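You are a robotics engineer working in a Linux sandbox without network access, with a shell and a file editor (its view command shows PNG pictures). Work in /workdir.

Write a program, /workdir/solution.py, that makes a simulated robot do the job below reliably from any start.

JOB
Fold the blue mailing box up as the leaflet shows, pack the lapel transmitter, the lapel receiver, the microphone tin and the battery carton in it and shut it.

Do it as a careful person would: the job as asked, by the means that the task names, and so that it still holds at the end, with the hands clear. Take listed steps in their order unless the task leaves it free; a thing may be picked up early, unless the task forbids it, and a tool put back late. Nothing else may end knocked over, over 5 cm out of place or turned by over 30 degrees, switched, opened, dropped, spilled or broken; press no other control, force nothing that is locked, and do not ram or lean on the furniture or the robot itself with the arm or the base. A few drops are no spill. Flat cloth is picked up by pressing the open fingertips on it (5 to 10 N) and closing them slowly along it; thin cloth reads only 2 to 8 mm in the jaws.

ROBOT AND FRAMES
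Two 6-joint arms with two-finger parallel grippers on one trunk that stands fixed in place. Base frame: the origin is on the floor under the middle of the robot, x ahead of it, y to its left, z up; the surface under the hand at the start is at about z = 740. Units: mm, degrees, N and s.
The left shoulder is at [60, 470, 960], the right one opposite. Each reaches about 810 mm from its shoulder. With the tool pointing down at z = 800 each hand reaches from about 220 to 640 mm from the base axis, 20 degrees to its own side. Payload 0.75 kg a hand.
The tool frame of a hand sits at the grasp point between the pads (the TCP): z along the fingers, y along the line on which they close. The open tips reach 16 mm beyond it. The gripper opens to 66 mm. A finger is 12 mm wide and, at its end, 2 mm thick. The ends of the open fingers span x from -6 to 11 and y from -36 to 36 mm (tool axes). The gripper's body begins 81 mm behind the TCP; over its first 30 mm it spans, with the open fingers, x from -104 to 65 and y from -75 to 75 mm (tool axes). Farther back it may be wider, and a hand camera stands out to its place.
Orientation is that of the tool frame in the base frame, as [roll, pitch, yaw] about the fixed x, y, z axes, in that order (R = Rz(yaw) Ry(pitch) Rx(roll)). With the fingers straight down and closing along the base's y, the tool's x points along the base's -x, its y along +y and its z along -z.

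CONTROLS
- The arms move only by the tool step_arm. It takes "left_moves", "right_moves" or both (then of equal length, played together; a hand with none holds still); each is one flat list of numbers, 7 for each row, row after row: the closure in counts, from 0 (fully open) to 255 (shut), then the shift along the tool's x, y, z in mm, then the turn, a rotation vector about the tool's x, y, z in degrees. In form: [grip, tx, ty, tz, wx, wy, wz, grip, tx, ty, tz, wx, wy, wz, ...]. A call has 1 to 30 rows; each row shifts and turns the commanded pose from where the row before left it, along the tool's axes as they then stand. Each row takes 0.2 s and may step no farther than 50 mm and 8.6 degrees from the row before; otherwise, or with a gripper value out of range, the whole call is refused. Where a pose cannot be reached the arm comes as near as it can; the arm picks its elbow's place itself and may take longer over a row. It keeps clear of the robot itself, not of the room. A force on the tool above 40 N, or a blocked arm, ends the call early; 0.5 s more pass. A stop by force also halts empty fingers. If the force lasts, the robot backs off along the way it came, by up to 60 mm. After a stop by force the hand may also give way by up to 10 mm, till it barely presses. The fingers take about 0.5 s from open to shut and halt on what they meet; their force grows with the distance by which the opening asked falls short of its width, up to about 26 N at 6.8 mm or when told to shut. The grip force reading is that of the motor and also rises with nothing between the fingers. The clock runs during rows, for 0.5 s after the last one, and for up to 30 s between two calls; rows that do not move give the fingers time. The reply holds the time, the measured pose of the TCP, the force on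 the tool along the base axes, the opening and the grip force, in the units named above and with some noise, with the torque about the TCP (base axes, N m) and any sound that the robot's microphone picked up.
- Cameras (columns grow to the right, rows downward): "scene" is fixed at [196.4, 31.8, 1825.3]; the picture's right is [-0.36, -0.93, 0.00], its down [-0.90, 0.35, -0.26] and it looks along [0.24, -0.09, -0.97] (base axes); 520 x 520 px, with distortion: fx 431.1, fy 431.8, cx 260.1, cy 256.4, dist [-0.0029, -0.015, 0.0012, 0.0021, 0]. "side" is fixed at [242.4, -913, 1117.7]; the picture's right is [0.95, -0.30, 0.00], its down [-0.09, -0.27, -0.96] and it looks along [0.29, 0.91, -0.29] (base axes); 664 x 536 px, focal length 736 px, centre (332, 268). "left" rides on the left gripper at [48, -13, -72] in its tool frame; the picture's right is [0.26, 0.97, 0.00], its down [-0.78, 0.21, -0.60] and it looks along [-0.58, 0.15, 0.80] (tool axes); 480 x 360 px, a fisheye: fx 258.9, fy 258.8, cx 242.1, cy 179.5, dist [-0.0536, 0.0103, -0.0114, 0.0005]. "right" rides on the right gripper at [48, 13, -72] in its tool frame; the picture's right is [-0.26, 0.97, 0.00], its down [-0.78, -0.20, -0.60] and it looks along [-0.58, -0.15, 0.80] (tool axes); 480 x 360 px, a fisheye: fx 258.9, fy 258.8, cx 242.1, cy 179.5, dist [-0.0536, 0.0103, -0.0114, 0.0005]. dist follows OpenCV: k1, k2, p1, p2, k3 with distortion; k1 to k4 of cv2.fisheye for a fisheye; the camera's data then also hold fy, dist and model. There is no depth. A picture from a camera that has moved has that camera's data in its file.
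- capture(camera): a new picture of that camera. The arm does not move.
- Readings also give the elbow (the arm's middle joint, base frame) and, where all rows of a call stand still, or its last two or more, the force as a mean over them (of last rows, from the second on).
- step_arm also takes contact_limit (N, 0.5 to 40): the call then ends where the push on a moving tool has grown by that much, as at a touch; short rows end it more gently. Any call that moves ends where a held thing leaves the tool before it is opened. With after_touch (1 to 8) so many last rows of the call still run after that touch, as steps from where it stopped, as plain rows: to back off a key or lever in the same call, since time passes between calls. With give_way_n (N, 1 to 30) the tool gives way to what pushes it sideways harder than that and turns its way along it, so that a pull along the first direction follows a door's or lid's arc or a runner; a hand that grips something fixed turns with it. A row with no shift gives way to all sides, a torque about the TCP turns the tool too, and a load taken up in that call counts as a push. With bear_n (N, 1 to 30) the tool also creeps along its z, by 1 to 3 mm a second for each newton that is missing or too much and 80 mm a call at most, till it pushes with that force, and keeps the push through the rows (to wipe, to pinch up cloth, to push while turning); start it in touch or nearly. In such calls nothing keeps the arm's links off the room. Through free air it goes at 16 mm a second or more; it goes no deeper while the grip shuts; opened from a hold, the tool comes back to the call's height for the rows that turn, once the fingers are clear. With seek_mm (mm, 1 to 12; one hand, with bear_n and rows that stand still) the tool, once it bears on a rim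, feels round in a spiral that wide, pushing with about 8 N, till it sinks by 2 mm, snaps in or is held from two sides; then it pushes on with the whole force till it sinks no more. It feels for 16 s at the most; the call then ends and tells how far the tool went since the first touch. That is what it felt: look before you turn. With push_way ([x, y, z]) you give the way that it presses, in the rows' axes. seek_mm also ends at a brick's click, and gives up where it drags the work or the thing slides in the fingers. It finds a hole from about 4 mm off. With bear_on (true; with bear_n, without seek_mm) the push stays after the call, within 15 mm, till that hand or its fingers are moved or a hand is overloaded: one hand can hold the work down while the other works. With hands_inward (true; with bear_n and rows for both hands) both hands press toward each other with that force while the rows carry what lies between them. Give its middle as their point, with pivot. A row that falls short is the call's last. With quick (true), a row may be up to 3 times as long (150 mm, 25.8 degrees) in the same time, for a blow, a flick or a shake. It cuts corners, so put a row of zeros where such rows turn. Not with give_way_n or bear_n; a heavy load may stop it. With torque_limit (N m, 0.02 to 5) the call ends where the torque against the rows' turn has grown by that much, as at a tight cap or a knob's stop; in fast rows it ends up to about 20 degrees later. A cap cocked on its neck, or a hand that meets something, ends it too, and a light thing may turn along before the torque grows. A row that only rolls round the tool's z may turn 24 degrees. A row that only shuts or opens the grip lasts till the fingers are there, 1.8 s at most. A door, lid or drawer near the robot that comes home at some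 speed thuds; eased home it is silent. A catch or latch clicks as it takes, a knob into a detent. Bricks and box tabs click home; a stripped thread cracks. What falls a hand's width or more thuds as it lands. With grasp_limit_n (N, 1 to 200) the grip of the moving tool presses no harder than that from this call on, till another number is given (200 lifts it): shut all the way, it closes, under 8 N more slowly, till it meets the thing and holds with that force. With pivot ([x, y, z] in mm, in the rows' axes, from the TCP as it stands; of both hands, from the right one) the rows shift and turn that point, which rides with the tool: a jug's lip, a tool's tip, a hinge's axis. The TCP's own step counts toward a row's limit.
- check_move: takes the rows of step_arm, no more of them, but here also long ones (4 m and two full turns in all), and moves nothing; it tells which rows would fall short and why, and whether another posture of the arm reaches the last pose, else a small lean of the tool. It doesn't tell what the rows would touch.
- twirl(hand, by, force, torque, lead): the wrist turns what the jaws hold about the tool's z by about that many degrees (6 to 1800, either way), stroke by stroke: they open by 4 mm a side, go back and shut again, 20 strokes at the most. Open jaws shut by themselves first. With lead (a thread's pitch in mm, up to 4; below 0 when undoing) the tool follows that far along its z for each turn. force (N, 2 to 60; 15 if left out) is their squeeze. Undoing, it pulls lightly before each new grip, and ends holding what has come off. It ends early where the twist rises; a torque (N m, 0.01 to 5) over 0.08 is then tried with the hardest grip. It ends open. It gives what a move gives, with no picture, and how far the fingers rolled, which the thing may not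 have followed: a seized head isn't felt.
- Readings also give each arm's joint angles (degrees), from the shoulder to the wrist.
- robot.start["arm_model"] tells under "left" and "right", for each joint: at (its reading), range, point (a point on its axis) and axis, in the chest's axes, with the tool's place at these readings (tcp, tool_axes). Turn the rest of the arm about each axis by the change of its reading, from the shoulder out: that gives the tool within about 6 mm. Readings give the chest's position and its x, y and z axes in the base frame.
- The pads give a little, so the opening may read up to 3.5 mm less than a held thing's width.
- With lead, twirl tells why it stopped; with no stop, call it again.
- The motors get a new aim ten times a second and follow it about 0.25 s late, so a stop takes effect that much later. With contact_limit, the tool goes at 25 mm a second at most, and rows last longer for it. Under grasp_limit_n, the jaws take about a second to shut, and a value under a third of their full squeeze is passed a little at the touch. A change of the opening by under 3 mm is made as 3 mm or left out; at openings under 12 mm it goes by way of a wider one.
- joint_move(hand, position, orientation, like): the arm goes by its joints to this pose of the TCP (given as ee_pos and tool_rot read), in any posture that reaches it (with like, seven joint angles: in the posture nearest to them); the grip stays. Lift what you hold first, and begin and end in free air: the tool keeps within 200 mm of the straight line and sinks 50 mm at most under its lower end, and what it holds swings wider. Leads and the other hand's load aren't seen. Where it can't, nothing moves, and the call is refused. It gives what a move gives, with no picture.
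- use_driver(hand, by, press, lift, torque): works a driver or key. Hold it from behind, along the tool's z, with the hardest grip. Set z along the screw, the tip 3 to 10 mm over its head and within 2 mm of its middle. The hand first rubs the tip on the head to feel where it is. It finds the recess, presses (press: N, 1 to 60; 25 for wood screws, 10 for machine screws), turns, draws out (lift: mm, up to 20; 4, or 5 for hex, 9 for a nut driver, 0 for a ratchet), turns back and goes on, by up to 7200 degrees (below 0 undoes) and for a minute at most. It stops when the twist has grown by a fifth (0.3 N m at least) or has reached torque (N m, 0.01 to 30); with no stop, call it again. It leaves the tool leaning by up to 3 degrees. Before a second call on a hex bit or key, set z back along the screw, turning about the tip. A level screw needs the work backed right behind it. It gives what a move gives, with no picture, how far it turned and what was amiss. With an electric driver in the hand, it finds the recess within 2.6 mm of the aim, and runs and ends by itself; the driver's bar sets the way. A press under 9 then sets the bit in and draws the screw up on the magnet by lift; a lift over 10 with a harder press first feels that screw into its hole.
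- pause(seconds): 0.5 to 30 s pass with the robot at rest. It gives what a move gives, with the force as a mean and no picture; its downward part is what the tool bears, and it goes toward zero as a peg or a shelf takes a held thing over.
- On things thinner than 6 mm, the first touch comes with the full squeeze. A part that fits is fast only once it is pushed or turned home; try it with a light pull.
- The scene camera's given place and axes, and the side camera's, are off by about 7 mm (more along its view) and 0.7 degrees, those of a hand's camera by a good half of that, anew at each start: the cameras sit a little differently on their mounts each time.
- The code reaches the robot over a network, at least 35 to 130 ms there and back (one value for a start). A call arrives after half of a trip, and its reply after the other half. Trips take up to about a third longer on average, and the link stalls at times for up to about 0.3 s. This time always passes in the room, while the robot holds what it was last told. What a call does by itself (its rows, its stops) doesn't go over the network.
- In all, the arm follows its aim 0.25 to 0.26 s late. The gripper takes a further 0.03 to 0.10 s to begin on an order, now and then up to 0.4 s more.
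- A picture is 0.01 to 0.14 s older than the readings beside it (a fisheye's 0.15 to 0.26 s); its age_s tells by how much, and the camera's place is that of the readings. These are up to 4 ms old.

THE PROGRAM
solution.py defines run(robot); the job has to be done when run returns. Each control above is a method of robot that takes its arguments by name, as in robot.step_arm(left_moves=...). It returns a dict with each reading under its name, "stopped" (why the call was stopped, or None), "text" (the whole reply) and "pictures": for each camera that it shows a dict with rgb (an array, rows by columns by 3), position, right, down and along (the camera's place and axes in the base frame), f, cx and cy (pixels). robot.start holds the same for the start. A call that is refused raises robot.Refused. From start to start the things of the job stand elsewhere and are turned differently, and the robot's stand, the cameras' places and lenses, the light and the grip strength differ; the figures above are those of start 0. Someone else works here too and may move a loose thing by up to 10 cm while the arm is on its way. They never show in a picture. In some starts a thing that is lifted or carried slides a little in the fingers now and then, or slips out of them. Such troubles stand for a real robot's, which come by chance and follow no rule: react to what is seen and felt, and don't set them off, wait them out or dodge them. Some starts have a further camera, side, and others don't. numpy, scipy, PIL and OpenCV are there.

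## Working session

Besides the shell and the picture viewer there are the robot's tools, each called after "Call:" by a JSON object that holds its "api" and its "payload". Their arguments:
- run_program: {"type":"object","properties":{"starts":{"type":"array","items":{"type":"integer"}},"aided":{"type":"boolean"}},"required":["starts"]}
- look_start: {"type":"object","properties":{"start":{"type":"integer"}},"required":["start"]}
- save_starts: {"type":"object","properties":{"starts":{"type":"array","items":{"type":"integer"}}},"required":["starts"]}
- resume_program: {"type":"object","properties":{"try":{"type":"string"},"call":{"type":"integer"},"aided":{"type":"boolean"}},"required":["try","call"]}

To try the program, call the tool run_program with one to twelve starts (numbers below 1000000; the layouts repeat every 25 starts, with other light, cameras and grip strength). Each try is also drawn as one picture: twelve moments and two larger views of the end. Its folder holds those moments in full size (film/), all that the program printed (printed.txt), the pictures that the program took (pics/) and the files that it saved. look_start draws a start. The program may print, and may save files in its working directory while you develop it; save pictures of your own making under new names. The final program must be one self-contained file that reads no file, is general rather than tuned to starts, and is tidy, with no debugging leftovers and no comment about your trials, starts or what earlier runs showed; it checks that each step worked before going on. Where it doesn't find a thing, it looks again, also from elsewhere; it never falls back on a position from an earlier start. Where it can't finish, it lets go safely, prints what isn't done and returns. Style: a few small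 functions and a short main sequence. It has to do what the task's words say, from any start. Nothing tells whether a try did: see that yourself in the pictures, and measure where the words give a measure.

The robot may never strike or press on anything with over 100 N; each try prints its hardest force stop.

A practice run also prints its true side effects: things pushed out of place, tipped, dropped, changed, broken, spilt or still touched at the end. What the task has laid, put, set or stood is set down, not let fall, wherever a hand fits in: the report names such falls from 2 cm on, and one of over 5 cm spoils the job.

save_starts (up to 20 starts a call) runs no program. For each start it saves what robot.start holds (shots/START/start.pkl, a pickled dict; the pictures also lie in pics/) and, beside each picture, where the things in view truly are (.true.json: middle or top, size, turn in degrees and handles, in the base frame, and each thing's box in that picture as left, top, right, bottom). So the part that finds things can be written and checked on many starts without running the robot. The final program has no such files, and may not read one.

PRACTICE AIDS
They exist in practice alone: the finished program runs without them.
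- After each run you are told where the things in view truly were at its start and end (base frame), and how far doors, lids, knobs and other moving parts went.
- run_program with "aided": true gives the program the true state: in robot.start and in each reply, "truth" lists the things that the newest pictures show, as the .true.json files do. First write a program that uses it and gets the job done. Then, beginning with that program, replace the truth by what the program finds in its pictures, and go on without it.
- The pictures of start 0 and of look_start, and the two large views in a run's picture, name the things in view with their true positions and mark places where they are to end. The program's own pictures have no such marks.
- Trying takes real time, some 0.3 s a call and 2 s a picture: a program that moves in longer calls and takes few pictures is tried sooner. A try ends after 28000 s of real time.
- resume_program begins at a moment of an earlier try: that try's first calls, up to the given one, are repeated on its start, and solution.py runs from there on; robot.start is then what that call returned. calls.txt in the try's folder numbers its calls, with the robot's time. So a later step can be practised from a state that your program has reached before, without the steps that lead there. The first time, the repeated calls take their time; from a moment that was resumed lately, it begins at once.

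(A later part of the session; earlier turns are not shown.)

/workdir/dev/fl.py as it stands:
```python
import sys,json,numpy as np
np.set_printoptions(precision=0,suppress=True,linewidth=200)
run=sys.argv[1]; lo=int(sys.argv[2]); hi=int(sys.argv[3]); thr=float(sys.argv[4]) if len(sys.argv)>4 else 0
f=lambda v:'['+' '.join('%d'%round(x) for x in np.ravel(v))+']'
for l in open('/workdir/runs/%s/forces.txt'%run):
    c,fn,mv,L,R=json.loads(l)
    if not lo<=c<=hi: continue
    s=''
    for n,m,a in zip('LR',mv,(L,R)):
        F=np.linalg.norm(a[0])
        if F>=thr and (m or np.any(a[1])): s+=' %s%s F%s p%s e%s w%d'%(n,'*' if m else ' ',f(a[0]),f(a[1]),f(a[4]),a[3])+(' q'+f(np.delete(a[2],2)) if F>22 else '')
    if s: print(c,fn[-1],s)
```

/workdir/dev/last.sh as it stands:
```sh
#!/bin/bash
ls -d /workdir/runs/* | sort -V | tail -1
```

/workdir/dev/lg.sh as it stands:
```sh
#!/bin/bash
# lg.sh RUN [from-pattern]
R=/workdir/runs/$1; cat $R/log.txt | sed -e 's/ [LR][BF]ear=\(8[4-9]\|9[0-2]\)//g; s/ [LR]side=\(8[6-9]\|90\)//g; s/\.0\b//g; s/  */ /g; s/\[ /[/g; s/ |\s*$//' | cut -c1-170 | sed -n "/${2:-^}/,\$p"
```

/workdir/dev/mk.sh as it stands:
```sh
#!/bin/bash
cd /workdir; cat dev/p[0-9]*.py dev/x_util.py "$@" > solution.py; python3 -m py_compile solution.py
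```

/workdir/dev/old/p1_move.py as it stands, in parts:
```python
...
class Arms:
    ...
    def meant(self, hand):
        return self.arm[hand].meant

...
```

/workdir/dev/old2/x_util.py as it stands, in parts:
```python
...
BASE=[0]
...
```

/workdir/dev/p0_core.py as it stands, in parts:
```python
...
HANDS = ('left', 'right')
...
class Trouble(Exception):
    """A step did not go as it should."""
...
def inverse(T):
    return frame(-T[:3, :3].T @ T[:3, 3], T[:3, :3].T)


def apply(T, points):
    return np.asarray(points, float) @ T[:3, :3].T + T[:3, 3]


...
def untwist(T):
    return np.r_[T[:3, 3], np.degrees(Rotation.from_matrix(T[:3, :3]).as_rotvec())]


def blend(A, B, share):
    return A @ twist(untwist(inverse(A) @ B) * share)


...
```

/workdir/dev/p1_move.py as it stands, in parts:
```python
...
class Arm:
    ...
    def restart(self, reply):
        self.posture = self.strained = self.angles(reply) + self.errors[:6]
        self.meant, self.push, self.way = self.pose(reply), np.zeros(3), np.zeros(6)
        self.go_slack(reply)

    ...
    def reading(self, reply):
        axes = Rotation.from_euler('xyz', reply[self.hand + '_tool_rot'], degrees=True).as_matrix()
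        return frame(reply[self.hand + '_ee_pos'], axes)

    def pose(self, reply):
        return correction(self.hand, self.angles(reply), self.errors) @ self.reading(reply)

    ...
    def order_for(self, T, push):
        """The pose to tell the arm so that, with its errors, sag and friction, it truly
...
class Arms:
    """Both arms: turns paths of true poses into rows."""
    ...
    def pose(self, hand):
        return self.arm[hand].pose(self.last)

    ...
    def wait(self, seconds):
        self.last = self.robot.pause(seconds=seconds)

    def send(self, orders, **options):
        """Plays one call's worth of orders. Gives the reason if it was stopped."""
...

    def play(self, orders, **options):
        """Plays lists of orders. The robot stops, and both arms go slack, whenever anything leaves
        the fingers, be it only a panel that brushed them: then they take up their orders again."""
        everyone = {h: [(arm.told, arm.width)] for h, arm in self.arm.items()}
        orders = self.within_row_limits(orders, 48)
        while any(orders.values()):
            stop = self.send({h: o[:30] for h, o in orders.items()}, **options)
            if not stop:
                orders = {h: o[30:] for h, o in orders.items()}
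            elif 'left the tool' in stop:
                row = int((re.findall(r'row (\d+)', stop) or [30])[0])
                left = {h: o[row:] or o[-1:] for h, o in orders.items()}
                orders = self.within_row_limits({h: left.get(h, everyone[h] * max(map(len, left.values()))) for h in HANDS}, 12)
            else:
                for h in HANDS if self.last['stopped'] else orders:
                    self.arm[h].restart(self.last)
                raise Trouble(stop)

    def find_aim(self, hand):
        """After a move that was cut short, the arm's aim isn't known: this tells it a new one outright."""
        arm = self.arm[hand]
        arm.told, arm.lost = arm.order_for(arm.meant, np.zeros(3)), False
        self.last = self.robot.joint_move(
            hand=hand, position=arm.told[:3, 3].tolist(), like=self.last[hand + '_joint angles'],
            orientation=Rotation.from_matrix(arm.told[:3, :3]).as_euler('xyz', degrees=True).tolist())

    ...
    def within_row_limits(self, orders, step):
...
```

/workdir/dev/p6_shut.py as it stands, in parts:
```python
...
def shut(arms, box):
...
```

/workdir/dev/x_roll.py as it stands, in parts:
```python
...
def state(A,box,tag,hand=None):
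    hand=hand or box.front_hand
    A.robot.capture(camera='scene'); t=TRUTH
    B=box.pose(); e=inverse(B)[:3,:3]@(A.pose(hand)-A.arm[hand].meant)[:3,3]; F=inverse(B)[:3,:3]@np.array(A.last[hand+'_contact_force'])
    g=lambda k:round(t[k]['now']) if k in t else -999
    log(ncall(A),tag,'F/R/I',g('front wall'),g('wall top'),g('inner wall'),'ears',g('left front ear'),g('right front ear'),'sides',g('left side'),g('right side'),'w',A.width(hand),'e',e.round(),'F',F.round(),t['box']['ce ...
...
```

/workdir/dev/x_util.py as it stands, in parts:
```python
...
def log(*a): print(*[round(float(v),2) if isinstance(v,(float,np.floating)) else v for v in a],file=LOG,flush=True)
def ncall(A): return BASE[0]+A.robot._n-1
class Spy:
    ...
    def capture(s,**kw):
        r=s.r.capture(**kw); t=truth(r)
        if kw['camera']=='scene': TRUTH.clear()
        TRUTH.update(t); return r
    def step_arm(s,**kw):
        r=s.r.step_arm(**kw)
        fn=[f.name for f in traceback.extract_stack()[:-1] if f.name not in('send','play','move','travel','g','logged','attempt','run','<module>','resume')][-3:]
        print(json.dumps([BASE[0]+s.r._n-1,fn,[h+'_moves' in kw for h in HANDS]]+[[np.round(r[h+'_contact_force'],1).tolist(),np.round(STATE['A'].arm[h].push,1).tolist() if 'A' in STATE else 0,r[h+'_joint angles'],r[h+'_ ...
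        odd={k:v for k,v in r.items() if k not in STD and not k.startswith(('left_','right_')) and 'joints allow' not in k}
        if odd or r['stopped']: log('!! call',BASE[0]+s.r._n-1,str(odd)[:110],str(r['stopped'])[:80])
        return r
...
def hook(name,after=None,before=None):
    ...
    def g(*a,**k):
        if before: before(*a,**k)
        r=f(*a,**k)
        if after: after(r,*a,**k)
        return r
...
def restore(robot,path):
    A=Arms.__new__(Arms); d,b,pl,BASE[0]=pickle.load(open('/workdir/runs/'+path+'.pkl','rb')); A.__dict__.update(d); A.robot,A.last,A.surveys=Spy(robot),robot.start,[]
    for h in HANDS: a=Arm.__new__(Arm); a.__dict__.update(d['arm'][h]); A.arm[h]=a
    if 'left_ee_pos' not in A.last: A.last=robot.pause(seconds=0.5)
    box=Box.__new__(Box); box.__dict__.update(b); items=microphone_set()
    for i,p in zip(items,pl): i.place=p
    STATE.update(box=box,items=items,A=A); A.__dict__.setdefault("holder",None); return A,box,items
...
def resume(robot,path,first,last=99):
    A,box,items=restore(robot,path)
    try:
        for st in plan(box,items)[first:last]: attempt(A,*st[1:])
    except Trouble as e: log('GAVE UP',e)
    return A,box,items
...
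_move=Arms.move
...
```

```bash
cd /workdir; python3 dev/fl.py 070_start13 263 282 | cut -c1-150;  python3 dev/fl.py 070_start13 116 400 29 | cut -c1-150
```

```text
263 _wmove  L* F[-6 3 3] p[0 0 0] e[-5 2 -2] w0 R  F[0 1 21] p[0 0 -18] e[-4 2 1] w0
264 _wmove  L* F[-6 6 2] p[0 -2 0] e[-2 3 0] w49 R  F[0 0 22] p[0 0 -18] e[-4 2 1] w0 q[49 49 81 49 23 -64]
265 _wmove  L* F[-7 7 8] p[0 1 -2] e[-2 -1 3] w23 R  F[-2 0 20] p[0 0 -18] e[-4 1 1] w0
267 _wmove  L* F[-6 6 4] p[0 0 0] e[-3 0 2] w35 R  F[-1 0 22] p[0 0 -18] e[-4 2 1] w0 q[49 49 81 49 23 -64]
268 _wmove  L* F[-1 0 4] p[0 0 -2] e[-4 0 -1] w36 R  F[-1 1 22] p[0 0 -18] e[-4 2 1] w0
269 _wmove  L* F[7 -11 -2] p[0 0 0] e[-6 -3 -3] w22 R  F[-1 1 21] p[0 0 -18] e[-4 2 1] w0
270 _wmove  L* F[6 -9 -4] p[0 0 0] e[-6 -3 -2] w15 R  F[-1 1 22] p[0 0 -18] e[-4 2 1] w0
271 _wmove  L* F[7 -10 -6] p[0 0 0] e[-5 -1 -2] w19 R  F[0 1 21] p[0 0 -18] e[-4 2 1] w0
272 _wmove  L* F[3 -6 -2] p[0 0 0] e[-6 -1 -2] w11 R  F[-1 1 22] p[0 0 -18] e[-4 2 1] w0 q[49 49 81 49 23 -64]
273 _wmove  L* F[7 -8 -5] p[0 0 0] e[-4 1 -1] w15 R  F[-1 2 22] p[0 0 -18] e[-4 2 1] w0 q[49 49 81 49 23 -64]
274 _wmove  L* F[2 -2 0] p[0 0 0] e[-4 0 -1] w9 R  F[-2 -2 3] p[0 0 -18] e[-4 2 2] w0
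275 _wmove  L* F[3 -2 0] p[0 0 0] e[-5 1 1] w10 R* F[-1 -2 0] p[0 0 -18] e[-4 2 2] w0
276 _wmove  L* F[0 1 -6] p[0 0 0] e[-1 2 -4] w26
277 _wmove  L* F[6 -3 1] p[0 0 0] e[-1 -1 -3] w26
279 _wmove  L* F[3 -3 0] p[0 0 0] e[-3 0 -3] w26
280 _wmove  R* F[2 1 -5] p[0 0 0] e[-1 0 -3] w0
281 _wmove  R* F[6 2 1] p[0 0 0] e[-2 -2 -2] w0
129 _wmove  R* F[-15 -12 24] p[8 0 -18] e[-4 2 1] w0 q[62 56 66 3 20 2]
164 _wmove  R* F[16 8 26] p[-10 0 -18] e[-2 2 1] w0 q[45 61 56 41 39 -61]
343 _wmove  L* F[-3 3 30] p[0 0 -23] e[1 3 -1] w49 q[41 35 88 -2 59 130]
```

```bash
cd /workdir; cat > dev/e2.py <<'EOF'
VERBOSE[0]=0
def run(robot):
    A,box,items=restore(robot,'070_start13/c242'); BASE[0]=274
    for h in HANDS: A.arm[h].restart(A.last)
    h='right'; arm=A.arm[h]; P=arm.meant.copy(); T0=arm.told.copy()
    arm.way[:]=0
    T1=arm.order_for(P,np.array([0,0,-18.0]))
    log('gap',untwist(inverse(T0)@T1), (T1-T0)[:3,3], 'sag',(T0-arm.reading(A.last))[:3,3])
    for t in np.linspace(0.2,1,5):
        A.send({h:[(blend(T0,T1,t),0)]})
        log(t,A.last['right_contact_force'],A.last['stopped'],(A.pose(h)-P)[:3,3])
    A.wait(1); log(A.last['right_contact_force'])
    A.send({h:[(T1,0)]*3});log(A.last['right_contact_force'],A.last['stopped'])
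    A.send({h:[(blend(T1,T0,t),0) for t in np.linspace(0.2,1,5)]});log('back',A.last['right_contact_force'],A.last['stopped'])
    A.send({h:[(blend(T0,T1,t),0) for t in (0.2,0.4,0.6,0.8,1,1,1)]});log('again',A.last['right_contact_force'],A.last['stopped'])
EOF
dev/mk.sh dev/x_roll.py dev/e2.py
```

```text
(no output)
```

Call:
{"api": "resume_program", "payload": {"try": "070_start13", "call": 274, "aided": true}}

```text
start 13: the program ran to its end; ended at 620 s after 9 calls; force stops 0; side effects: lapel box is still touched; lapel box front is still touched; lapel box inner is still touched; picture: runs/071_start13/film.png
truly, at the start (base frame, mm): blue mailing box middle [452.0, 107.0, 741.0], turned 154.0 degrees; lapel transmitter middle [563.0, -224.0, 750.0], turned 60.0 degrees; blue mailing box inside top [451.0, 105.0, 743.0], turned 154.0 degrees; lapel receiver middle [399.0, -309.0, 750.0], turned 68.0 degrees; microphone tin middle [367.0, 455.0, 749.0], turned -19.0 degrees; battery carton middle [581.0, 460.0, 748.0], turned 91.0 degrees; blue mailing box lid middle [360.0, -84.0, 741.0], turned to 0.0 degrees (shut 90.0, open 0.0); blue mailing box back wall middle [405.0, 9.0, 741.0], turned to -0.0 degrees (shut 90.0, open 0.0); blue mailing box right lid wing middle [253.0, -36.0, 741.0], turned to 0.0 degrees (shut 90.0, open 0.0); blue mailing box right back ear middle [290.0, 65.0, 741.0], turned to 0.0 degrees (shut 90.0, open 0.0); blue mailing box lid flap middle [317.0, -172.0, 741.0], turned to 0.0 degrees (shut 90.0, open 0.0); blue mailing box left lid wing middle [464.0, -137.0, 741.0], turned to 0.0 degrees (shut 90.0, open 0.0); blue mailing box left back ear middle [520.0, -46.0, 741.0], turned to 0.0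 degrees (shut 90.0, open 0.0); blue mailing box right front ear middle [383.0, 259.0, 741.0], turned to -0.0 degrees (shut 90.0, open 0.0); blue mailing box right side middle [336.0, 162.0, 741.0], turned to 0.0 degrees (shut 90.0, open 0.0); blue mailing box front wall middle [499.0, 204.0, 741.0], turned to -0.0 degrees (shut 90.0, open 0.0)
truly, at the end (base frame, mm): blue mailing box middle [412.0, 76.0, 741.0], turned -178.0 degrees; lapel transmitter middle [522.0, -439.0, 750.0], turned 94.0 degrees; blue mailing box inside top [412.0, 74.0, 743.0], turned -178.0 degrees; lapel receiver middle [382.0, -438.0, 750.0], turned 95.0 degrees; microphone tin middle [367.0, 455.0, 749.0], turned -19.0 degrees; battery carton middle [518.0, 476.0, 748.0], turned 90.0 degrees; blue mailing box front wall middle [410.0, 158.0, 768.0], turned to 89.7 degrees (shut 90.0, open 0.0); blue mailing box inner wall middle [410.0, 151.0, 770.0], turned to 102.6 degrees (shut 90.0, open 0.0); blue mailing box wall top middle [410.0, 154.0, 795.0], turned to 77.8 degrees (shut 90.0, open 0.0); blue mailing box back wall middle [415.0, -32.0, 741.0], turned to 0.1 degrees (shut 90.0, open 0.0); blue mailing box left front ear middle [482.0, 156.0, 768.0], turned to 89.6 degrees (shut 90.0, open 0.0); blue mailing box right front ear middle [338.0, 152.0, 768.0], turned to 89.6 degrees (shut 90.0, open 0.0); blue mailing box right back ear middle [342.0, -5.0, 768.0], turned to 87.6 degrees (shut 90.0, open 0.0); blue mailing box left back ear middle [487.0, -3.0, 768.0], turned to 85.1 degrees (shut 90.0, open 0.0); blue mailing box right side middle [311.0, 73.0, 768.0], turned to 90.0 degrees (shut 90.0, open 0.0); blue mailing box left side middle [514.0, 79.0, 768.0], turned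 to 90.5 degrees (shut 90.0, open 0.0)
truly, parts that move: blue mailing box lid turns from 90 (shut) to 0 (open) degrees: 0 at the start, -0.1 to 0.1 on the way, -0.1 at the end; blue mailing box back wall turns from 90 (shut) to 0 (open) degrees: -0 at the start, -0.2 to 0.3 on the way, 0.1 at the end; blue mailing box right lid wing turns from 90 (shut) to 0 (open) degrees: 0 at the start, 0 to 0.3 on the way, 0.2 at the end; blue mailing box right back ear turns from 90 (shut) to 0 (open) degrees: 0 at the start, -67.6 to 154 on the way, 87.6 at the end; blue mailing box lid flap turns from 90 (shut) to 0 (open) degrees: 0 at the start, 0 to 0.3 on the way, 0.3 at the end; blue mailing box left lid wing turns from 90 (shut) to 0 (open) degrees: 0 at the start, 0 to 0.3 on the way, 0.3 at the end; blue mailing box left back ear turns from 90 (shut) to 0 (open) degrees: 0 at the start, -69.5 to 150.3 on the way, 85.1 at the end; blue mailing box right front ear turns from 90 (shut) to 0 (open) degrees: -0 at the start, -67.6 to 151.6 on the way, 89.6 at the end
```

```bash
cd /workdir; cat $(dev/last.sh)/log.txt | sed 's/\.0\b//g; s/  */ /g' | cut -c1-170 | head -50; sed -n '274,277p' runs/070_start13/calls.txt
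```

```text
gap [53.1 9.4 24.1 -2.1 5.8 0.5] [-19.2 -20.2 -52.1] sag [ 5.5 5.7 19.3]
0.2 [3, 3, 4] None [-0. 0.3 0.1]
0.4 [0.5, 1.3, 8.8] None [0. 0.2 0. ]
0.6 [3, 2.9, 12.2] None [-0. 0.3 -0.1]
0.8 [-1.4, 0.3, 17.8] None [-0. 0.3 -0.3]
1 [3.1, 2.9, 22.5] None [-0. 0.3 -0.4]
[1.7, 2.4, 22.8]
[1.7, 2.7, 23.4] None
back [1.5, 2.1, 0.5] None
again [1.3, -0.4, 24.8] None
274 609.5 s step_arm
275 611.6 s step_arm
276 615.0 s step_arm
277 619.1 s step_arm
```

```bash
cd /workdir; python3 - <<'EOF'
s=open('dev/p1_move.py').read()
a=s.index('    def play(self'); b=s.index('    def find_aim')
s=s[:a]+'''    def play(self, orders, step=48, patience=4, **options):
        """Plays lists of orders. Both arms go slack at a stop, which also comes when a panel slips from
        between the fingers or snaps. So they ease back to their orders and go on, unless it recurs."""
        standing = {h: (arm.told, arm.width) for h, arm in self.arm.items()}
        orders = self.within_row_limits(orders, step)
        while any(orders.values()):
            stop, done = self.send({h: o[:30] for h, o in orders.items()}, **options), 30
            if stop:
                patience -= 1 if 'left the tool' in stop else 3
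                if patience < 0 or not self.last['stopped']:
                    for h in HANDS if self.last['stopped'] else orders:
                        self.arm[h].restart(self.last)
                    raise Trouble(stop)
                done = int((re.findall(r'row (\\d+)', stop) or [30])[0])
                self.play({h: orders[h][:done][-1:] if h in orders else [standing[h]] for h in HANDS}, 12, patience)
            orders = {h: o[done:] for h, o in orders.items()}

'''+s[b:]
open('dev/p1_move.py','w').write(s)
EOF
sed -i "s/not in('send','play','move',/not in('send','play','move','_wmove',/" dev/x_util.py
cat > dev/e2.py <<'EOF'
VERBOSE[0]=1
def run(robot):
    hook('raise_front',lambda r,A,box:state(A,box,'rolled'))
    hook('pinch_walls',lambda r,A,box:state(A,box,'pinched'))
    resume(robot,'070_start13/c242',10)
EOF
dev/mk.sh dev/x_roll.py dev/e2.py
```

```text
(no output)
```

Call:
{"api": "resume_program", "payload": {"try": "070_start13", "call": 242, "aided": true}}

```text
start 13: the program ran to its end; ended at 1261 s after 319 calls; force stops 0; side effects: none; picture: runs/072_start13/film.png
truly, at the start (base frame, mm): blue mailing box middle [452.0, 107.0, 741.0], turned 154.0 degrees; lapel transmitter middle [563.0, -224.0, 750.0], turned 60.0 degrees; blue mailing box inside top [451.0, 105.0, 743.0], turned 154.0 degrees; lapel receiver middle [399.0, -309.0, 750.0], turned 68.0 degrees; microphone tin middle [367.0, 455.0, 749.0], turned -19.0 degrees; battery carton middle [581.0, 460.0, 748.0], turned 91.0 degrees; blue mailing box lid middle [360.0, -84.0, 741.0], turned to 0.0 degrees (shut 90.0, open 0.0); blue mailing box back wall middle [405.0, 9.0, 741.0], turned to -0.0 degrees (shut 90.0, open 0.0); blue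 mailing box right lid wing middle [253.0, -36.0, 741.0], turned to 0.0 degrees (shut 90.0, open 0.0); blue mailing box right back ear middle [290.0, 65.0, 741.0], turned to 0.0 degrees (shut 90.0, open 0.0); blue mailing box lid flap middle [317.0, -172.0, 741.0], turned to 0.0 degrees (shut 90.0, open 0.0); blue mailing box left lid wing middle [464.0, -137.0, 741.0], turned to 0.0 degrees (shut 90.0, open 0.0); blue mailing box left back ear middle [520.0, -46.0, 741.0], turned to 0.0 degrees (shut 90.0, open 0.0); blue mailing box right front ear middle [383.0, 259.0, 741.0], turned to -0.0 degrees (shut 90.0, open 0.0); blue mailing box right side middle [336.0, 162.0, 741.0], turned to 0.0 degrees (shut 90.0, open 0.0); blue mailing box front wall middle [499.0, 204.0, 741.0], turned to -0.0 degrees (shut 90.0, open 0.0)
truly, at the end (base frame, mm): blue mailing box middle [401.0, 62.0, 741.0], turned 179.0 degrees; lapel transmitter middle [404.0, 97.0, 753.0], turned 49.0 degrees; blue mailing box inside top [400.0, 60.0, 743.0], turned 179.0 degrees; lapel receiver middle [346.0, 41.0, 753.0], turned 106.0 degrees; microphone tin middle [464.0, 108.0, 752.0], turned -120.0 degrees; battery carton middle [351.0, 105.0, 751.0], turned -8.0 degrees; blue mailing box right front ear middle [330.0, 141.0, 768.0], turned to 89.6 degrees (shut 90.0, open 0.0); blue mailing box wall top middle [402.0, 140.0, 795.0], turned to 87.9 degrees (shut 90.0, open 0.0); blue mailing box front wall middle [402.0, 143.0, 768.0], turned to 89.5 degrees (shut 90.0, open 0.0); blue mailing box inner wall middle [402.0, 136.0, 769.0], turned to 91.3 degrees (shut 90.0, open 0.0); blue mailing box left front ear middle [474.0, 139.0, 768.0], turned to 89.6 degrees (shut 90.0, open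 0.0); blue mailing box right side middle [299.0, 63.0, 768.0], turned to 89.9 degrees (shut 90.0, open 0.0)
truly, parts that move: blue mailing box lid turns from 90 (shut) to 0 (open) degrees: 0 at the start, -1.7 to 86.1 on the way, 52.5 at the end; blue mailing box back wall turns from 90 (shut) to 0 (open) degrees: -0 at the start, -0.2 to 90.5 on the way, 51.9 at the end; blue mailing box right lid wing turns from 90 (shut) to 0 (open) degrees: 0 at the start, 0 to 151.4 on the way, 89.1 at the end; blue mailing box right back ear turns from 90 (shut) to 0 (open) degrees: 0 at the start, -67.6 to 154 on the way, 88 at the end; blue mailing box lid flap turns from 90 (shut) to 0 (open) degrees: 0 at the start, 0 to 127.8 on the way, 63.5 at the end; blue mailing box left lid wing turns from 90 (shut) to 0 (open) degrees: 0 at the start, 0 to 158 on the way, 88 at the end; blue mailing box left back ear turns from 90 (shut) to 0 (open) degrees: 0 at the start, -69.5 to 150.3 on the way, 87.2 at the end; blue mailing box right front ear turns from 90 (shut) to 0 (open) degrees: -0 at the start, -67.6 to 151.6 on the way, 89.6 at the end
```

```bash
cd /workdir; dev/lg.sh $(basename $(dev/last.sh)) | grep -v "^ fit" | cut -c1-150 | head -70
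```

```text
> 242 roll_front
 drag [421. 23.4 -0.3] -> [410. 80. 0.]
266 rolled F/R/I 90 98 60 ears 91 90 sides 90 90 w 25.9 e [-2. 1. 2.] F [-5. -4. 7.] [413, 76] 0
!! call 270 {'stopped in row 4 (left hand)': 'the held thing left the tool; the commanded pose is now the measured one'} stopped in row 4 (left hand):
!! call 287 {'heard': 'click, click'} None
291 pinched F/R/I 90 80 99 ears 90 90 sides 90 90 w 30.2 e [-1. -1. -3.] F [-1. 1. -5.] [413, 77] 0
< ok 50s [414, 77] -178 Fw=90 inw=90 wtop=90
> 302 raise_wing 1
 drag [417.5 76.2 1.1] -> [396. 115. 0.]
< ok 29s [404, 102] -180 Fw=90 inw=90 wtop=90
> 332 raise_wing -1
 drag [407.6 101.4 -0.3] -> [420. 115. 0.]
!! call 340 {'left hand out of reach, approached as far as the arm can': 'row 7 (row 7: joint 2 at its end (1 is at the sh None
TROUBLE 340 Trouble('a pose was out of reach') [417, 112] -179 Fw=90 inw=90 wtop=90
> 346 raise_wing -1
< ok 26s [418, 124] 180 Fw=90 inw=90 Rwing=90 wtop=90
> 376 raise_flap
< ok 17s [420, 123] 180 Fw=90 inw=90 flap=63 Rwing=90 wtop=90
> 393 bring 398 -14
 drag [423.3 123.8 -0.7] -> [398. 14. 0.]
 drag [410.1 29.6 -1.4] -> [398. 14. 0.]
< ok 12s [403, 16] 179 Fw=90 inw=90 Lwing=88 flap=62 Rwing=90 wtop=90
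> 404 pack lapel transmitter
 spot scene transmitter 0.90 [525. -440. 6.] err [3. -1. 2.]
 spot right transmitter 0.93 [527. -442. 0.] err [5. -3. -4.]
 held 45.6 18.8
 held 45.6 18.5
 spot right transmitter 0.91 [443.6 -4.6 3. ] err [7.6 -2.6 0. ]
< ok 9s [403, 16] 179 Fw=90 inw=90 Lwing=88 flap=62 Rwing=90 wtop=90
> 417 pack lapel receiver
 spot scene receiver 0.88 [386. -437. 3.] err [4. 1. -2.]
 spot right receiver 0.94 [387. -439. 3.] err [5. -1. -2.]
 held 45.5 18.9
 held 45.5 19.2
 spot right receiver 0.92 [359.7 -3.4 0. ] err [7.7 -0.4 -2. ]
< ok 10s [403, 16] 179 Fw=90 inw=90 Lwing=88 flap=62 Rwing=90 wtop=90
> 430 pack microphone tin
 spot scene tin 0.97 [373. 455. -2.7] err [6. 0. 0.]
 spot left tin 0.97 [375. 453. -3.1] err [8. -2. 0.]
 held 47.6 18.8
 held 47.6 19.8
 spot left tin 0.82 [445.8 50.8 -47.4] err [2.8 -5.2 0. ]
< ok 9s [403, 16] 179 Fw=90 inw=90 Lwing=88 flap=62 Rwing=90 wtop=90
> 443 pack battery carton
 spot scene carton 0.80 [526. 475. -6.] err [8. -1. -6.]
 spot left carton 0.90 [525. 472. 0.] err [7. -4. 0.]
 held 0 16.7
TROUBLE 449 Trouble('the battery carton is not in the fingers') [403, 16] 179 Fw=90 inw=90 Lwing=88 flap=62 Rwing=90 wtop=90
> 453 pack battery carton
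 spot scene carton 0.81 [590. 488. 3.] err [8. -1. 3.]
 spot left carton 0.89 [592. 486. 0.] err [10. -3. 0.]
 held 30.1 18.6
 held 30.1 18.7
 spot left carton 0.89 [527. 472. 3.] err [8. -2. 2.]
 spot left carton 0.88 [526. 472. 0.] err [7. -2. -1.]
 held 30.2 18.7
 held 30.2 18.4
 spot left carton 0.62 [362.5 45.8 90. ] err [3.5 -14.2 0. ]
< ok 15s [403, 16] 179 Fw=90 inw=90 Lwing=88 flap=62 Rwing=90 wtop=90
> 476 shut
 drag [405.7 18. -1.2] -> [398. 14. 0.]
 drag [405.2 16.7 -1.1] -> [398. 14. 0.]
 covered back 0.5
TROUBLE 515 Trouble('the back has not stayed folded') [410, 15] -179 Fw=90 inw=90 lid=52 flap=49 Rwing=89 wtop=89
> 519 shut
 drag [414.5 -14.8 0.7] -> [398. 14. 0.]
 drag [412.7 -14.9 0.7] -> [398. 14. 0.]
 drag [412.8 -20.7 0.7] -> [398. 14. 0.]
 drag [412.8 -20.2 0.6] -> [398. 14. 0.]
TROUBLE 539 Trouble('the box does not slide to its place') [408, 21] -179 Fw=90 inw=91 lid=50 flap=64 Rwing=89 wtop=88
```

```bash
cd /workdir; R=072_start13; python3 dev/fl.py $R 488 515 | cut -c1-135; ls runs/$R/pics/*_scene.png | tail -12 | tr '\n' ' '; ls runs/$R/film; sed -n '488,515p' runs/$R/calls.txt | awk '{printf "%s:%s ",$1,$2}'
```

```text
488 press_rim  L* F[0 1 3] p[0 0 0] e[-4 1 -2] w40
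489 press_rim  L* F[0 2 9] p[0 0 -4] e[-4 0 -2] w39
490 press_rim  L* F[-7 6 23] p[0 -2 -18] e[-4 0 -2] w39 q[35 33 103 64 38 -111]
491 raise_lid  L  F[-5 5 24] p[0 -2 -18] e[-4 0 -2] w39 q[35 33 103 63 38 -111] R* F[0 0 3] p[0 0 0] e[-3 1 0] w34
492 raise_lid  L  F[-4 6 23] p[0 -2 -18] e[-4 0 -2] w39 q[35 33 103 63 38 -111] R* F[-4 -4 5] p[0 0 0] e[-1 0 0] w1
493 raise_lid  L  F[-2 5 24] p[0 -2 -18] e[-4 1 -2] w39 q[35 33 103 63 38 -111] R* F[-6 -12 -1] p[0 0 0] e[-2 -4 -2] w1
494 raise_lid  L  F[-2 4 23] p[0 -2 -18] e[-4 0 -2] w39 q[35 33 103 63 38 -111] R* F[-1 0 -4] p[0 0 0] e[-2 -2 0] w33
496 swing_lid  L  F[-2 3 22] p[0 -2 -18] e[-4 0 -2] w39 q[35 33 103 63 38 -111] R* F[-4 0 5] p[0 0 0] e[-4 -2 3] w0
497 swing_lid  L  F[-2 7 25] p[0 -2 -18] e[0 4 -2] w39 q[34 33 103 63 38 -111] R* F[-6 -7 0] p[0 1 0] e[-4 -1 0] w0
498 swing_lid  L  F[-2 7 24] p[0 -2 -18] e[0 4 -2] w39 q[34 33 103 63 38 -111] R* F[-5 -6 0] p[0 1 0] e[-4 0 0] w0
499 swing_lid  L  F[-1 6 25] p[0 -2 -18] e[0 4 -2] w39 q[34 33 103 63 38 -111] R* F[-6 -10 1] p[0 1 -1] e[-2 0 -1] w0
500 tuck_flap  L* F[8 -5 -5] p[0 0 0] e[-1 1 1] w40 R  F[-6 -10 1] p[0 1 -1] e[-2 1 -1] w0
502 tuck_flap  L* F[1 -1 -5] p[0 0 0] e[-1 0 0] w0 R  F[-5 -8 1] p[0 1 -1] e[-2 1 -1] w0
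503 tuck_flap  R* F[-5 -5 5] p[0 1 -2] e[-3 3 3] w0
504 tuck_flap  L* F[-6 5 3] p[0 -1 -1] e[-2 0 -1] w0 R  F[-4 -5 4] p[0 1 -2] e[-4 4 3] w0
505 tuck_flap  L* F[-6 6 3] p[0 -1 -1] e[-2 0 0] w0 R  F[-4 -6 4] p[0 1 -2] e[-4 4 3] w0
506 tuck_flap  L* F[-8 8 3] p[0 -2 -1] e[-2 1 -2] w0 R  F[-2 -6 4] p[0 1 -2] e[-3 4 3] w0
507 tuck_flap  L* F[-7 9 4] p[0 -3 0] e[1 1 1] w0 R  F[-3 -5 3] p[0 1 -2] e[-3 3 1] w0
508 tuck_flap  L* F[2 1 5] p[0 -3 0] e[2 1 2] w0 R* F[-4 -6 7] p[0 1 -2] e[-3 2 3] w0
509 tuck_flap  L* F[0 4 5] p[0 -3 0] e[5 5 2] w0 R* F[-7 -8 11] p[0 1 -2] e[-3 4 8] w0
510 tuck_flap  L* F[6 -4 -5] p[0 0 0] e[-1 0 1] w0 R  F[-3 -3 4] p[0 1 -2] e[-3 4 2] w0
511 tuck_flap  R* F[-5 -4 10] p[0 0 -5] e[-4 4 6] w0
513 let_go  R* F[1 0 -5] p[0 0 0] e[-4 0 1] w0
514 park  L* F[6 0 1] p[0 0 0] e[-1 2 0] w0 R* F[6 1 2] p[0 0 0] e[-2 -1 -2] w0
runs/072_start13/pics/527_scene.png runs/072_start13/pics/532_scene.png runs/072_start13/pics/540_scene.png runs/072_start13/pics/546_scene.png runs/072_start13/pics/560_scene.png runs/072_start13/pics/565_scene.png runs/072_start13/pics/570_scene.png runs/072_start13/pics/575_scene.png runs/072_start13/pics/580_scene.png runs/072_start13/pics/589_scene.png runs/072_start13/pics/594_scene.png runs/072_start13/pics/602_scene.png 00_239s.png
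01_374s.png
02_524s.png
03_652s.png
04_759s.png
05_862s.png
06_919s.png
07_988s.png
08_1059s.png
09_1142s.png
10_1186s.png
11_1261s.png
488:1064.0 489:1065.8 490:1067.3 491:1071.7 492:1074.8 493:1080.8 494:1084.2 495:1084.2 496:1087.8 497:1094.4 498:1095.3 499:1098.3 500:1100.4 501:1100.5 502:1102.3 503:1105.3 504:1107.4 505:1108.5 506:1109.7 507:1110.8 508:1112.2 509:1113.5 510:1115.5 511:1117.2 512:1127.8 513:1129.6 514:1134.0 515:1134.0 
```

```bash
cd /workdir; cat >> dev/x_util.py <<'EOF'
def lidstate(A,box,tag):
    A.robot.capture(camera='scene'); t=TRUTH; g=lambda k:round(t[k]['now']) if k in t else -999
    B=inverse(box.pose()); out=[]
    for h in (box.lid_hand,box.front_hand):
        out+=['|',apply(B,apply(A.pose(h),(3.5,0,15))).round(),'e',(B[:3,:3]@(A.pose(h)-A.arm[h].meant)[:3,3]).round()]
    log(ncall(A),tag,'B/L/F',g('back wall'),g('lid'),g('lid flap'),'w',g('left lid wing'),g('right lid wing'),t['box']['centre'][:2],*out)
def lidwatch(box,names,cams=()):
    def m(s,paths,*a,**k):
        _move(s,paths,*a,**k); fn=traceback.extract_stack()[-2].name
        if fn in names:
            for c in cams: s.robot.capture(camera=c)
            lidstate(s,box,fn[:5])
    Arms.move=m
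EOF
cat > dev/e2.py <<'EOF'
VERBOSE[0]=1
def run(robot):
    A,box,items=restore(robot,'072_start13/c476')
    lidwatch(box,('tuck_flap','swing_lid','raise_lid'),('side',box.front_hand))
    try: shut(A,box)
    except Trouble as e: log(e)
EOF
dev/mk.sh dev/e2.py
```

```text
(no output)
```

Call:
{"api": "resume_program", "payload": {"try": "072_start13", "call": 476, "aided": true}}

```text
start 13: the program ran to its end; ended at 1137 s after 87 calls; force stops 0; side effects: none; picture: runs/073_start13/film.png
truly, at the start (base frame, mm): blue mailing box middle [452.0, 107.0, 741.0], turned 154.0 degrees; lapel transmitter middle [563.0, -224.0, 750.0], turned 60.0 degrees; blue mailing box inside top [451.0, 105.0, 743.0], turned 154.0 degrees; lapel receiver middle [399.0, -309.0, 750.0], turned 68.0 degrees; microphone tin middle [367.0, 455.0, 749.0], turned -19.0 degrees; battery carton middle [581.0, 460.0, 748.0], turned 91.0 degrees; blue mailing box lid middle [360.0, -84.0, 741.0], turned to 0.0 degrees (shut 90.0, open 0.0); blue mailing box back wall middle [405.0, 9.0, 741.0], turned to -0.0 degrees (shut 90.0, open 0.0); blue mailing box right lid wing middle [253.0, -36.0, 741.0], turned to 0.0 degrees (shut 90.0, open 0.0); blue mailing box right back ear middle [290.0, 65.0, 741.0], turned to 0.0 degrees (shut 90.0, open 0.0); blue mailing box lid flap middle [317.0, -172.0, 741.0], turned to 0.0 degrees (shut 90.0, open 0.0); blue mailing box left lid wing middle [464.0, -137.0, 741.0], turned to 0.0 degrees (shut 90.0, open 0.0); blue mailing box left back ear middle [520.0, -46.0, 741.0], turned to 0.0 degrees (shut 90.0, open 0.0); blue mailing box right front ear middle [383.0, 259.0, 741.0], turned to -0.0 degrees (shut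 90.0, open 0.0); blue mailing box right side middle [336.0, 162.0, 741.0], turned to 0.0 degrees (shut 90.0, open 0.0); blue mailing box front wall middle [499.0, 204.0, 741.0], turned to -0.0 degrees (shut 90.0, open 0.0)
truly, at the end (base frame, mm): blue mailing box middle [410.0, 15.0, 741.0], turned -178.0 degrees; lapel transmitter middle [443.0, -2.0, 753.0], turned 95.0 degrees; lapel receiver middle [359.0, -6.0, 753.0], turned 94.0 degrees; microphone tin middle [447.0, 57.0, 752.0], turned -104.0 degrees; battery carton middle [363.0, 58.0, 751.0], turned 3.0 degrees; blue mailing box right lid wing middle [315.0, -65.0, 856.0], turned to 89.3 degrees (shut 90.0, open 0.0); blue mailing box lid middle [412.0, -83.0, 857.0], turned to 52.0 degrees (shut 90.0, open 0.0); blue mailing box wall top middle [407.0, 94.0, 795.0], turned to 89.4 degrees (shut 90.0, open 0.0); blue mailing box front wall middle [407.0, 97.0, 768.0], turned to 89.5 degrees (shut 90.0, open 0.0); blue mailing box right back ear middle [340.0, -66.0, 768.0], turned to 88.0 degrees (shut 90.0, open 0.0); blue mailing box lid flap middle [411.0, -46.0, 942.0], turned to 49.4 degrees (shut 90.0, open 0.0); blue mailing box inner wall middle [407.0, 90.0, 769.0], turned to 89.9 degrees (shut 90.0, open 0.0)
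truly, parts that move: blue mailing box lid turns from 90 (shut) to 0 (open) degrees: 0 at the start, -1.7 to 86.1 on the way, 52 at the end; blue mailing box back wall turns from 90 (shut) to 0 (open) degrees: -0 at the start, -0.1 to 90.5 on the way, 77.1 at the end; blue mailing box right lid wing turns from 90 (shut) to 0 (open) degrees: 0 at the start, 0 to 151.4 on the way, 89.3 at the end; blue mailing box right back ear turns from 90 (shut) to 0 (open) degrees: 0 at the start, 0 to 90 on the way, 88 at the end; blue mailing box lid flap turns from 90 (shut) to 0 (open) degrees: 0 at the start, 0 to 127.8 on the way, 49.4 at the end; blue mailing box left lid wing turns from 90 (shut) to 0 (open) degrees: 0 at the start, 0 to 158 on the way, 88 at the end; blue mailing box left back ear turns from 90 (shut) to 0 (open) degrees: 0 at the start, 0 to 90 on the way, 89.8 at the end; blue mailing box right front ear turns from 90 (shut) to 0 (open) degrees: -0 at the start, -0 to 90.9 on the way, 90.9 at the end
```

```bash
cd /workdir; dev/lg.sh $(basename $(dev/last.sh)) | cut -c1-150 | head -70
```

```text
 fit scene [406.2 17.4 -1.4] err [3.2 1.4 -0.7]
 drag [406.2 17.4 -1.4] -> [398. 14. 0.]
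 fit scene [405.1 16.5 -1.2] err [3.1 0.5 -0.5]
 drag [405.1 16.5 -1.2] -> [398. 14. 0.]
 fit scene [405.5 17. -0.7] err [2.5 2. -0.7]
495 raise B/L/F 0 0 -999 w -999 90 [403, 15] | [-97. 195. 21.] e [-1. -0. 1.] | [-2. -74. 57.] e [-2. -0. -2.]
499 raise B/L/F 47 7 62 w -999 90 [403, 15] | [-98. 136. 104.] e [-2. 5. -2.] | [-2. -75. 57.] e [-2. -1. -2.]
503 raise B/L/F -999 -2 -999 w -999 90 [403, 15] | [-96. 177. 120.] e [-0. 2. -1.] | [-2. -74. 57.] e [-2. -0. -2.]
 fit scene [407.2 16.2 -0.7] err [4.2 1.2 -0.7]
510 swing B/L/F 84 10 62 w 88 90 [409, 18] | [-3. 87. 160.] e [-3. 1. 0.] | [-1. -78. 57.] e [1. -4. -2.]
514 swing B/L/F 90 56 62 w 88 90 [409, 18] | [-2. -3. 112.] e [-2. 1. -1.] | [-1. -78. 57.] e [1. -4. -2.]
518 tuck_ B/L/F 90 56 62 w 88 90 [409, 18] | [-2. -3. 112.] e [-1. 0. -1.] | [-2. -120. 75.] e [0. -1. 1.]
 fit scene [413.8 17.9 0.6] err [4.8 -0.1 -1.2]
523 tuck_ B/L/F 90 56 62 w 88 90 [409, 18] | [-8. -2. 113.] e [-1. -0. -0.] | [-1. -105. 125.] e [-1. -0. 0.]
527 tuck_ B/L/F 90 67 62 w -999 90 [409, 18] | [-3. 33. 79.] e [-3. -3. 3.] | [0. -105. 127.] e [0. -0. 2.]
531 tuck_ B/L/F 90 67 62 w 88 90 [409, 18] | [-3. 33. 79.] e [-3. -3. 3.] | [-1. -90. 95.] e [-1. -0. -0.]
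535 tuck_ B/L/F 90 68 65 w 88 90 [409, 18] | [-3. 33. 78.] e [-3. -3. 2.] | [-2. -83. 90.] e [-2. 0. -1.]
539 tuck_ B/L/F 90 68 80 w -999 90 [409, 18] | [-3. 33. 78.] e [-3. -3. 2.] | [-1. -77. 86.] e [-0. -2. -1.]
543 tuck_ B/L/F 86 76 87 w -999 90 [409, 17] | [-3. 34. 76.] e [-3. -3. 0.] | [2. -67. 87.] e [2. -1. 2.]
547 tuck_ B/L/F 86 78 82 w -999 89 [409, 15] | [-3. 34. 74.] e [-3. -1. 3.] | [4. -67. 82.] e [4. 1. 8.]
551 tuck_ B/L/F 86 78 81 w -999 89 [409, 15] | [-2. 34. 74.] e [-2. 0. 6.] | [7. -70. 77.] e [6. 1. 15.]
555 tuck_ B/L/F 87 84 63 w -999 89 [409, 15] | [-3. 32. 69.] e [-3. -1. 1.] | [1. -106. 74.] e [0. 0. 1.]
559 tuck_ B/L/F 90 86 39 w -999 89 [409, 15] | [-3. 28. 63.] e [-3. -4. 6.] | [1. -106. 75.] e [-0. -0. 2.]
 fit scene [413.7 6.6 1. ] err [3.7 -8.4 -0.9]
 covered back 0.27
the back has not stayed folded
```

```bash
cd /workdir; cat dev/t_dry.py
```

```text
# dry run: reach and clearances of all paths for the saved layouts
import sys,glob,os,pickle,json
os.chdir('/tmp'); exec(''.join(open(f).read() for f in sorted(glob.glob('/workdir/dev/p[0-9]*.py'))))
from scipy.spatial import cKDTree
REC=[];STEPS=[]
def things(s):
    t={}
    for f in glob.glob('/workdir/shots/%d/pics/*.true.json'%s): t.update({x['name']:x for x in json.load(open(f))['things']})
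    return t
class Fake(Arms):
    def __init__(s,n):
        st=pickle.load(open('/workdir/shots/%d/start.pkl'%n,'rb')); s.last=st; s.arm={h:Arm(h,st) for h in HANDS}; s.clicks=0
        for h in HANDS:
            def spy(T,push,a=s.arm[h],f=s.arm[h].order_for):
                o=f(T,push); REC.append((a.hand,T,a.posture,a.width,o)); return o
            s.arm[h].order_for=spy
    def send(s,orders,**o):
        for h in orders: s.arm[h].told=orders[h][-1][0]
        per={h:[r for r in REC if r[0]==h] for h in HANDS}; REC.clear()
        for i in range(max(len(p) for p in per.values())):
            STEPS.append({h:(per[h][min(i,len(per[h])-1)][1:] if per[h] else (s.arm[h].meant,s.arm[h].posture,s.arm[h].width,s.arm[h].told)) for h in HANDS})
    def find_aim(s,h): s.arm[h].lost=False
    def wait(s,t): pass
    def width(s,h): return s.arm[h].width or 31
    def pose(s,h): return s.arm[h].meant
def locate(*a,**k): return True
def look(*a): return True
def still_covered(*a): return 0
def calibrate(*a): pass
def spot_item(pic,it,goal=None,*a):
    if goal is not None: it.place=np.array(goal,float)
    return True
def report(tag,always=False):
    if not STEPS: return
    hh=1e9; bad=False; out=''
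    for S in STEPS[::2]:
        if np.linalg.norm(S['left'][0][:3,3]-S['right'][0][:3,3])>420: continue
        P={h:apply(S[h][0],hand_points(S[h][2]))[::2] for h in HANDS}; Bl={h:arm_balls(h,S[h][1]) for h in HANDS}
        L,R=cKDTree(P['left']),cKDTree(P['right']); hh=min(hh,L.query(P['right'])[0].min(),L.query(Bl['right'])[0].min()-35,R.query(Bl['left'])[0].min()-35)
    for h in HANDS:
        Q=np.array([S[h][1] for S in STEPS]); sp=min(joints_for(h,S[h][3])[1] for S in STEPS)
        p=np.concatenate([apply(S[h][0],BODY) for S in STEPS]); mid=np.abs(p[:,1])<300
        plate=np.hypot(np.maximum(p[:,0]-178,0),np.maximum(p[:,2]-833,0)).min(); leaf=((610-p[mid,0])*0.8+(p[mid,2]-740)*0.6).min() if mid.any() else 999
        jump=np.abs(np.diff(Q,axis=0)).max() if len(Q)>1 else 0
        b=sp<12 or Q[:,1].max()>66 or np.abs(Q[:,3]).max()>160 or Q[:,4].max()>112 or Q[:,4].min()<-100 or np.abs(Q[:,5]).max()>165 or jump>25 or plate<12 or leaf<-25 or p[:,2].min()<760 or Q[:,2].max()>168
        if b or always: out+='\n   %-5s spare %3d q2max %3d q3max %3d q4 %4d..%4d q5 %4d..%4d q6 %4d..%4d jump %3d | body z %3d plate %3d leaflet %3d'%(h,sp,Q[:,1].max(),Q[:,2].max(),Q[:,3].min(),Q[:,3].max(),Q[:,4].min(),Q[:,4].max(),Q[:,5].min(),Q[:,5].max(),jump,p[:,2].min()-740,plate,leaf)
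    if out or hh<12: print(tag,'hands %d'%min(hh,999),out)
    STEPS.clear()
first,last=map(int,sys.argv[1].split(':'))
for s in map(int,sys.argv[2:]):
    t=things(s); b=t['blue mailing box']; A=Fake(s); A.surveys=[]; park(A); report('%d park'%s)
    m=1 if abs(b['yaw'])<90 else -1; box=Box((*b['centre'][:2],wrap(2*b['yaw'])/2),m); items=microphone_set()
    for it in items:
        x=t[it.name] if it.name in t else dict(centre=[400,450*(1 if it.width<40 or it.round else -1)],yaw=90); it.place=np.r_[x['centre'][:2],x['yaw']+90]
        if it.round: it.place[2]=bearing('left',it.place)
    for st in plan(box,items)[first:last]:
        try: st[1](A,*st[2:])
        except Trouble as e: print(s,'TROUBLE',e)
        report('%d %s %s'%(s,st[1].__name__,[getattr(x,'name',x) for x in st[2:] if not isinstance(x,(Box,list))]))
```

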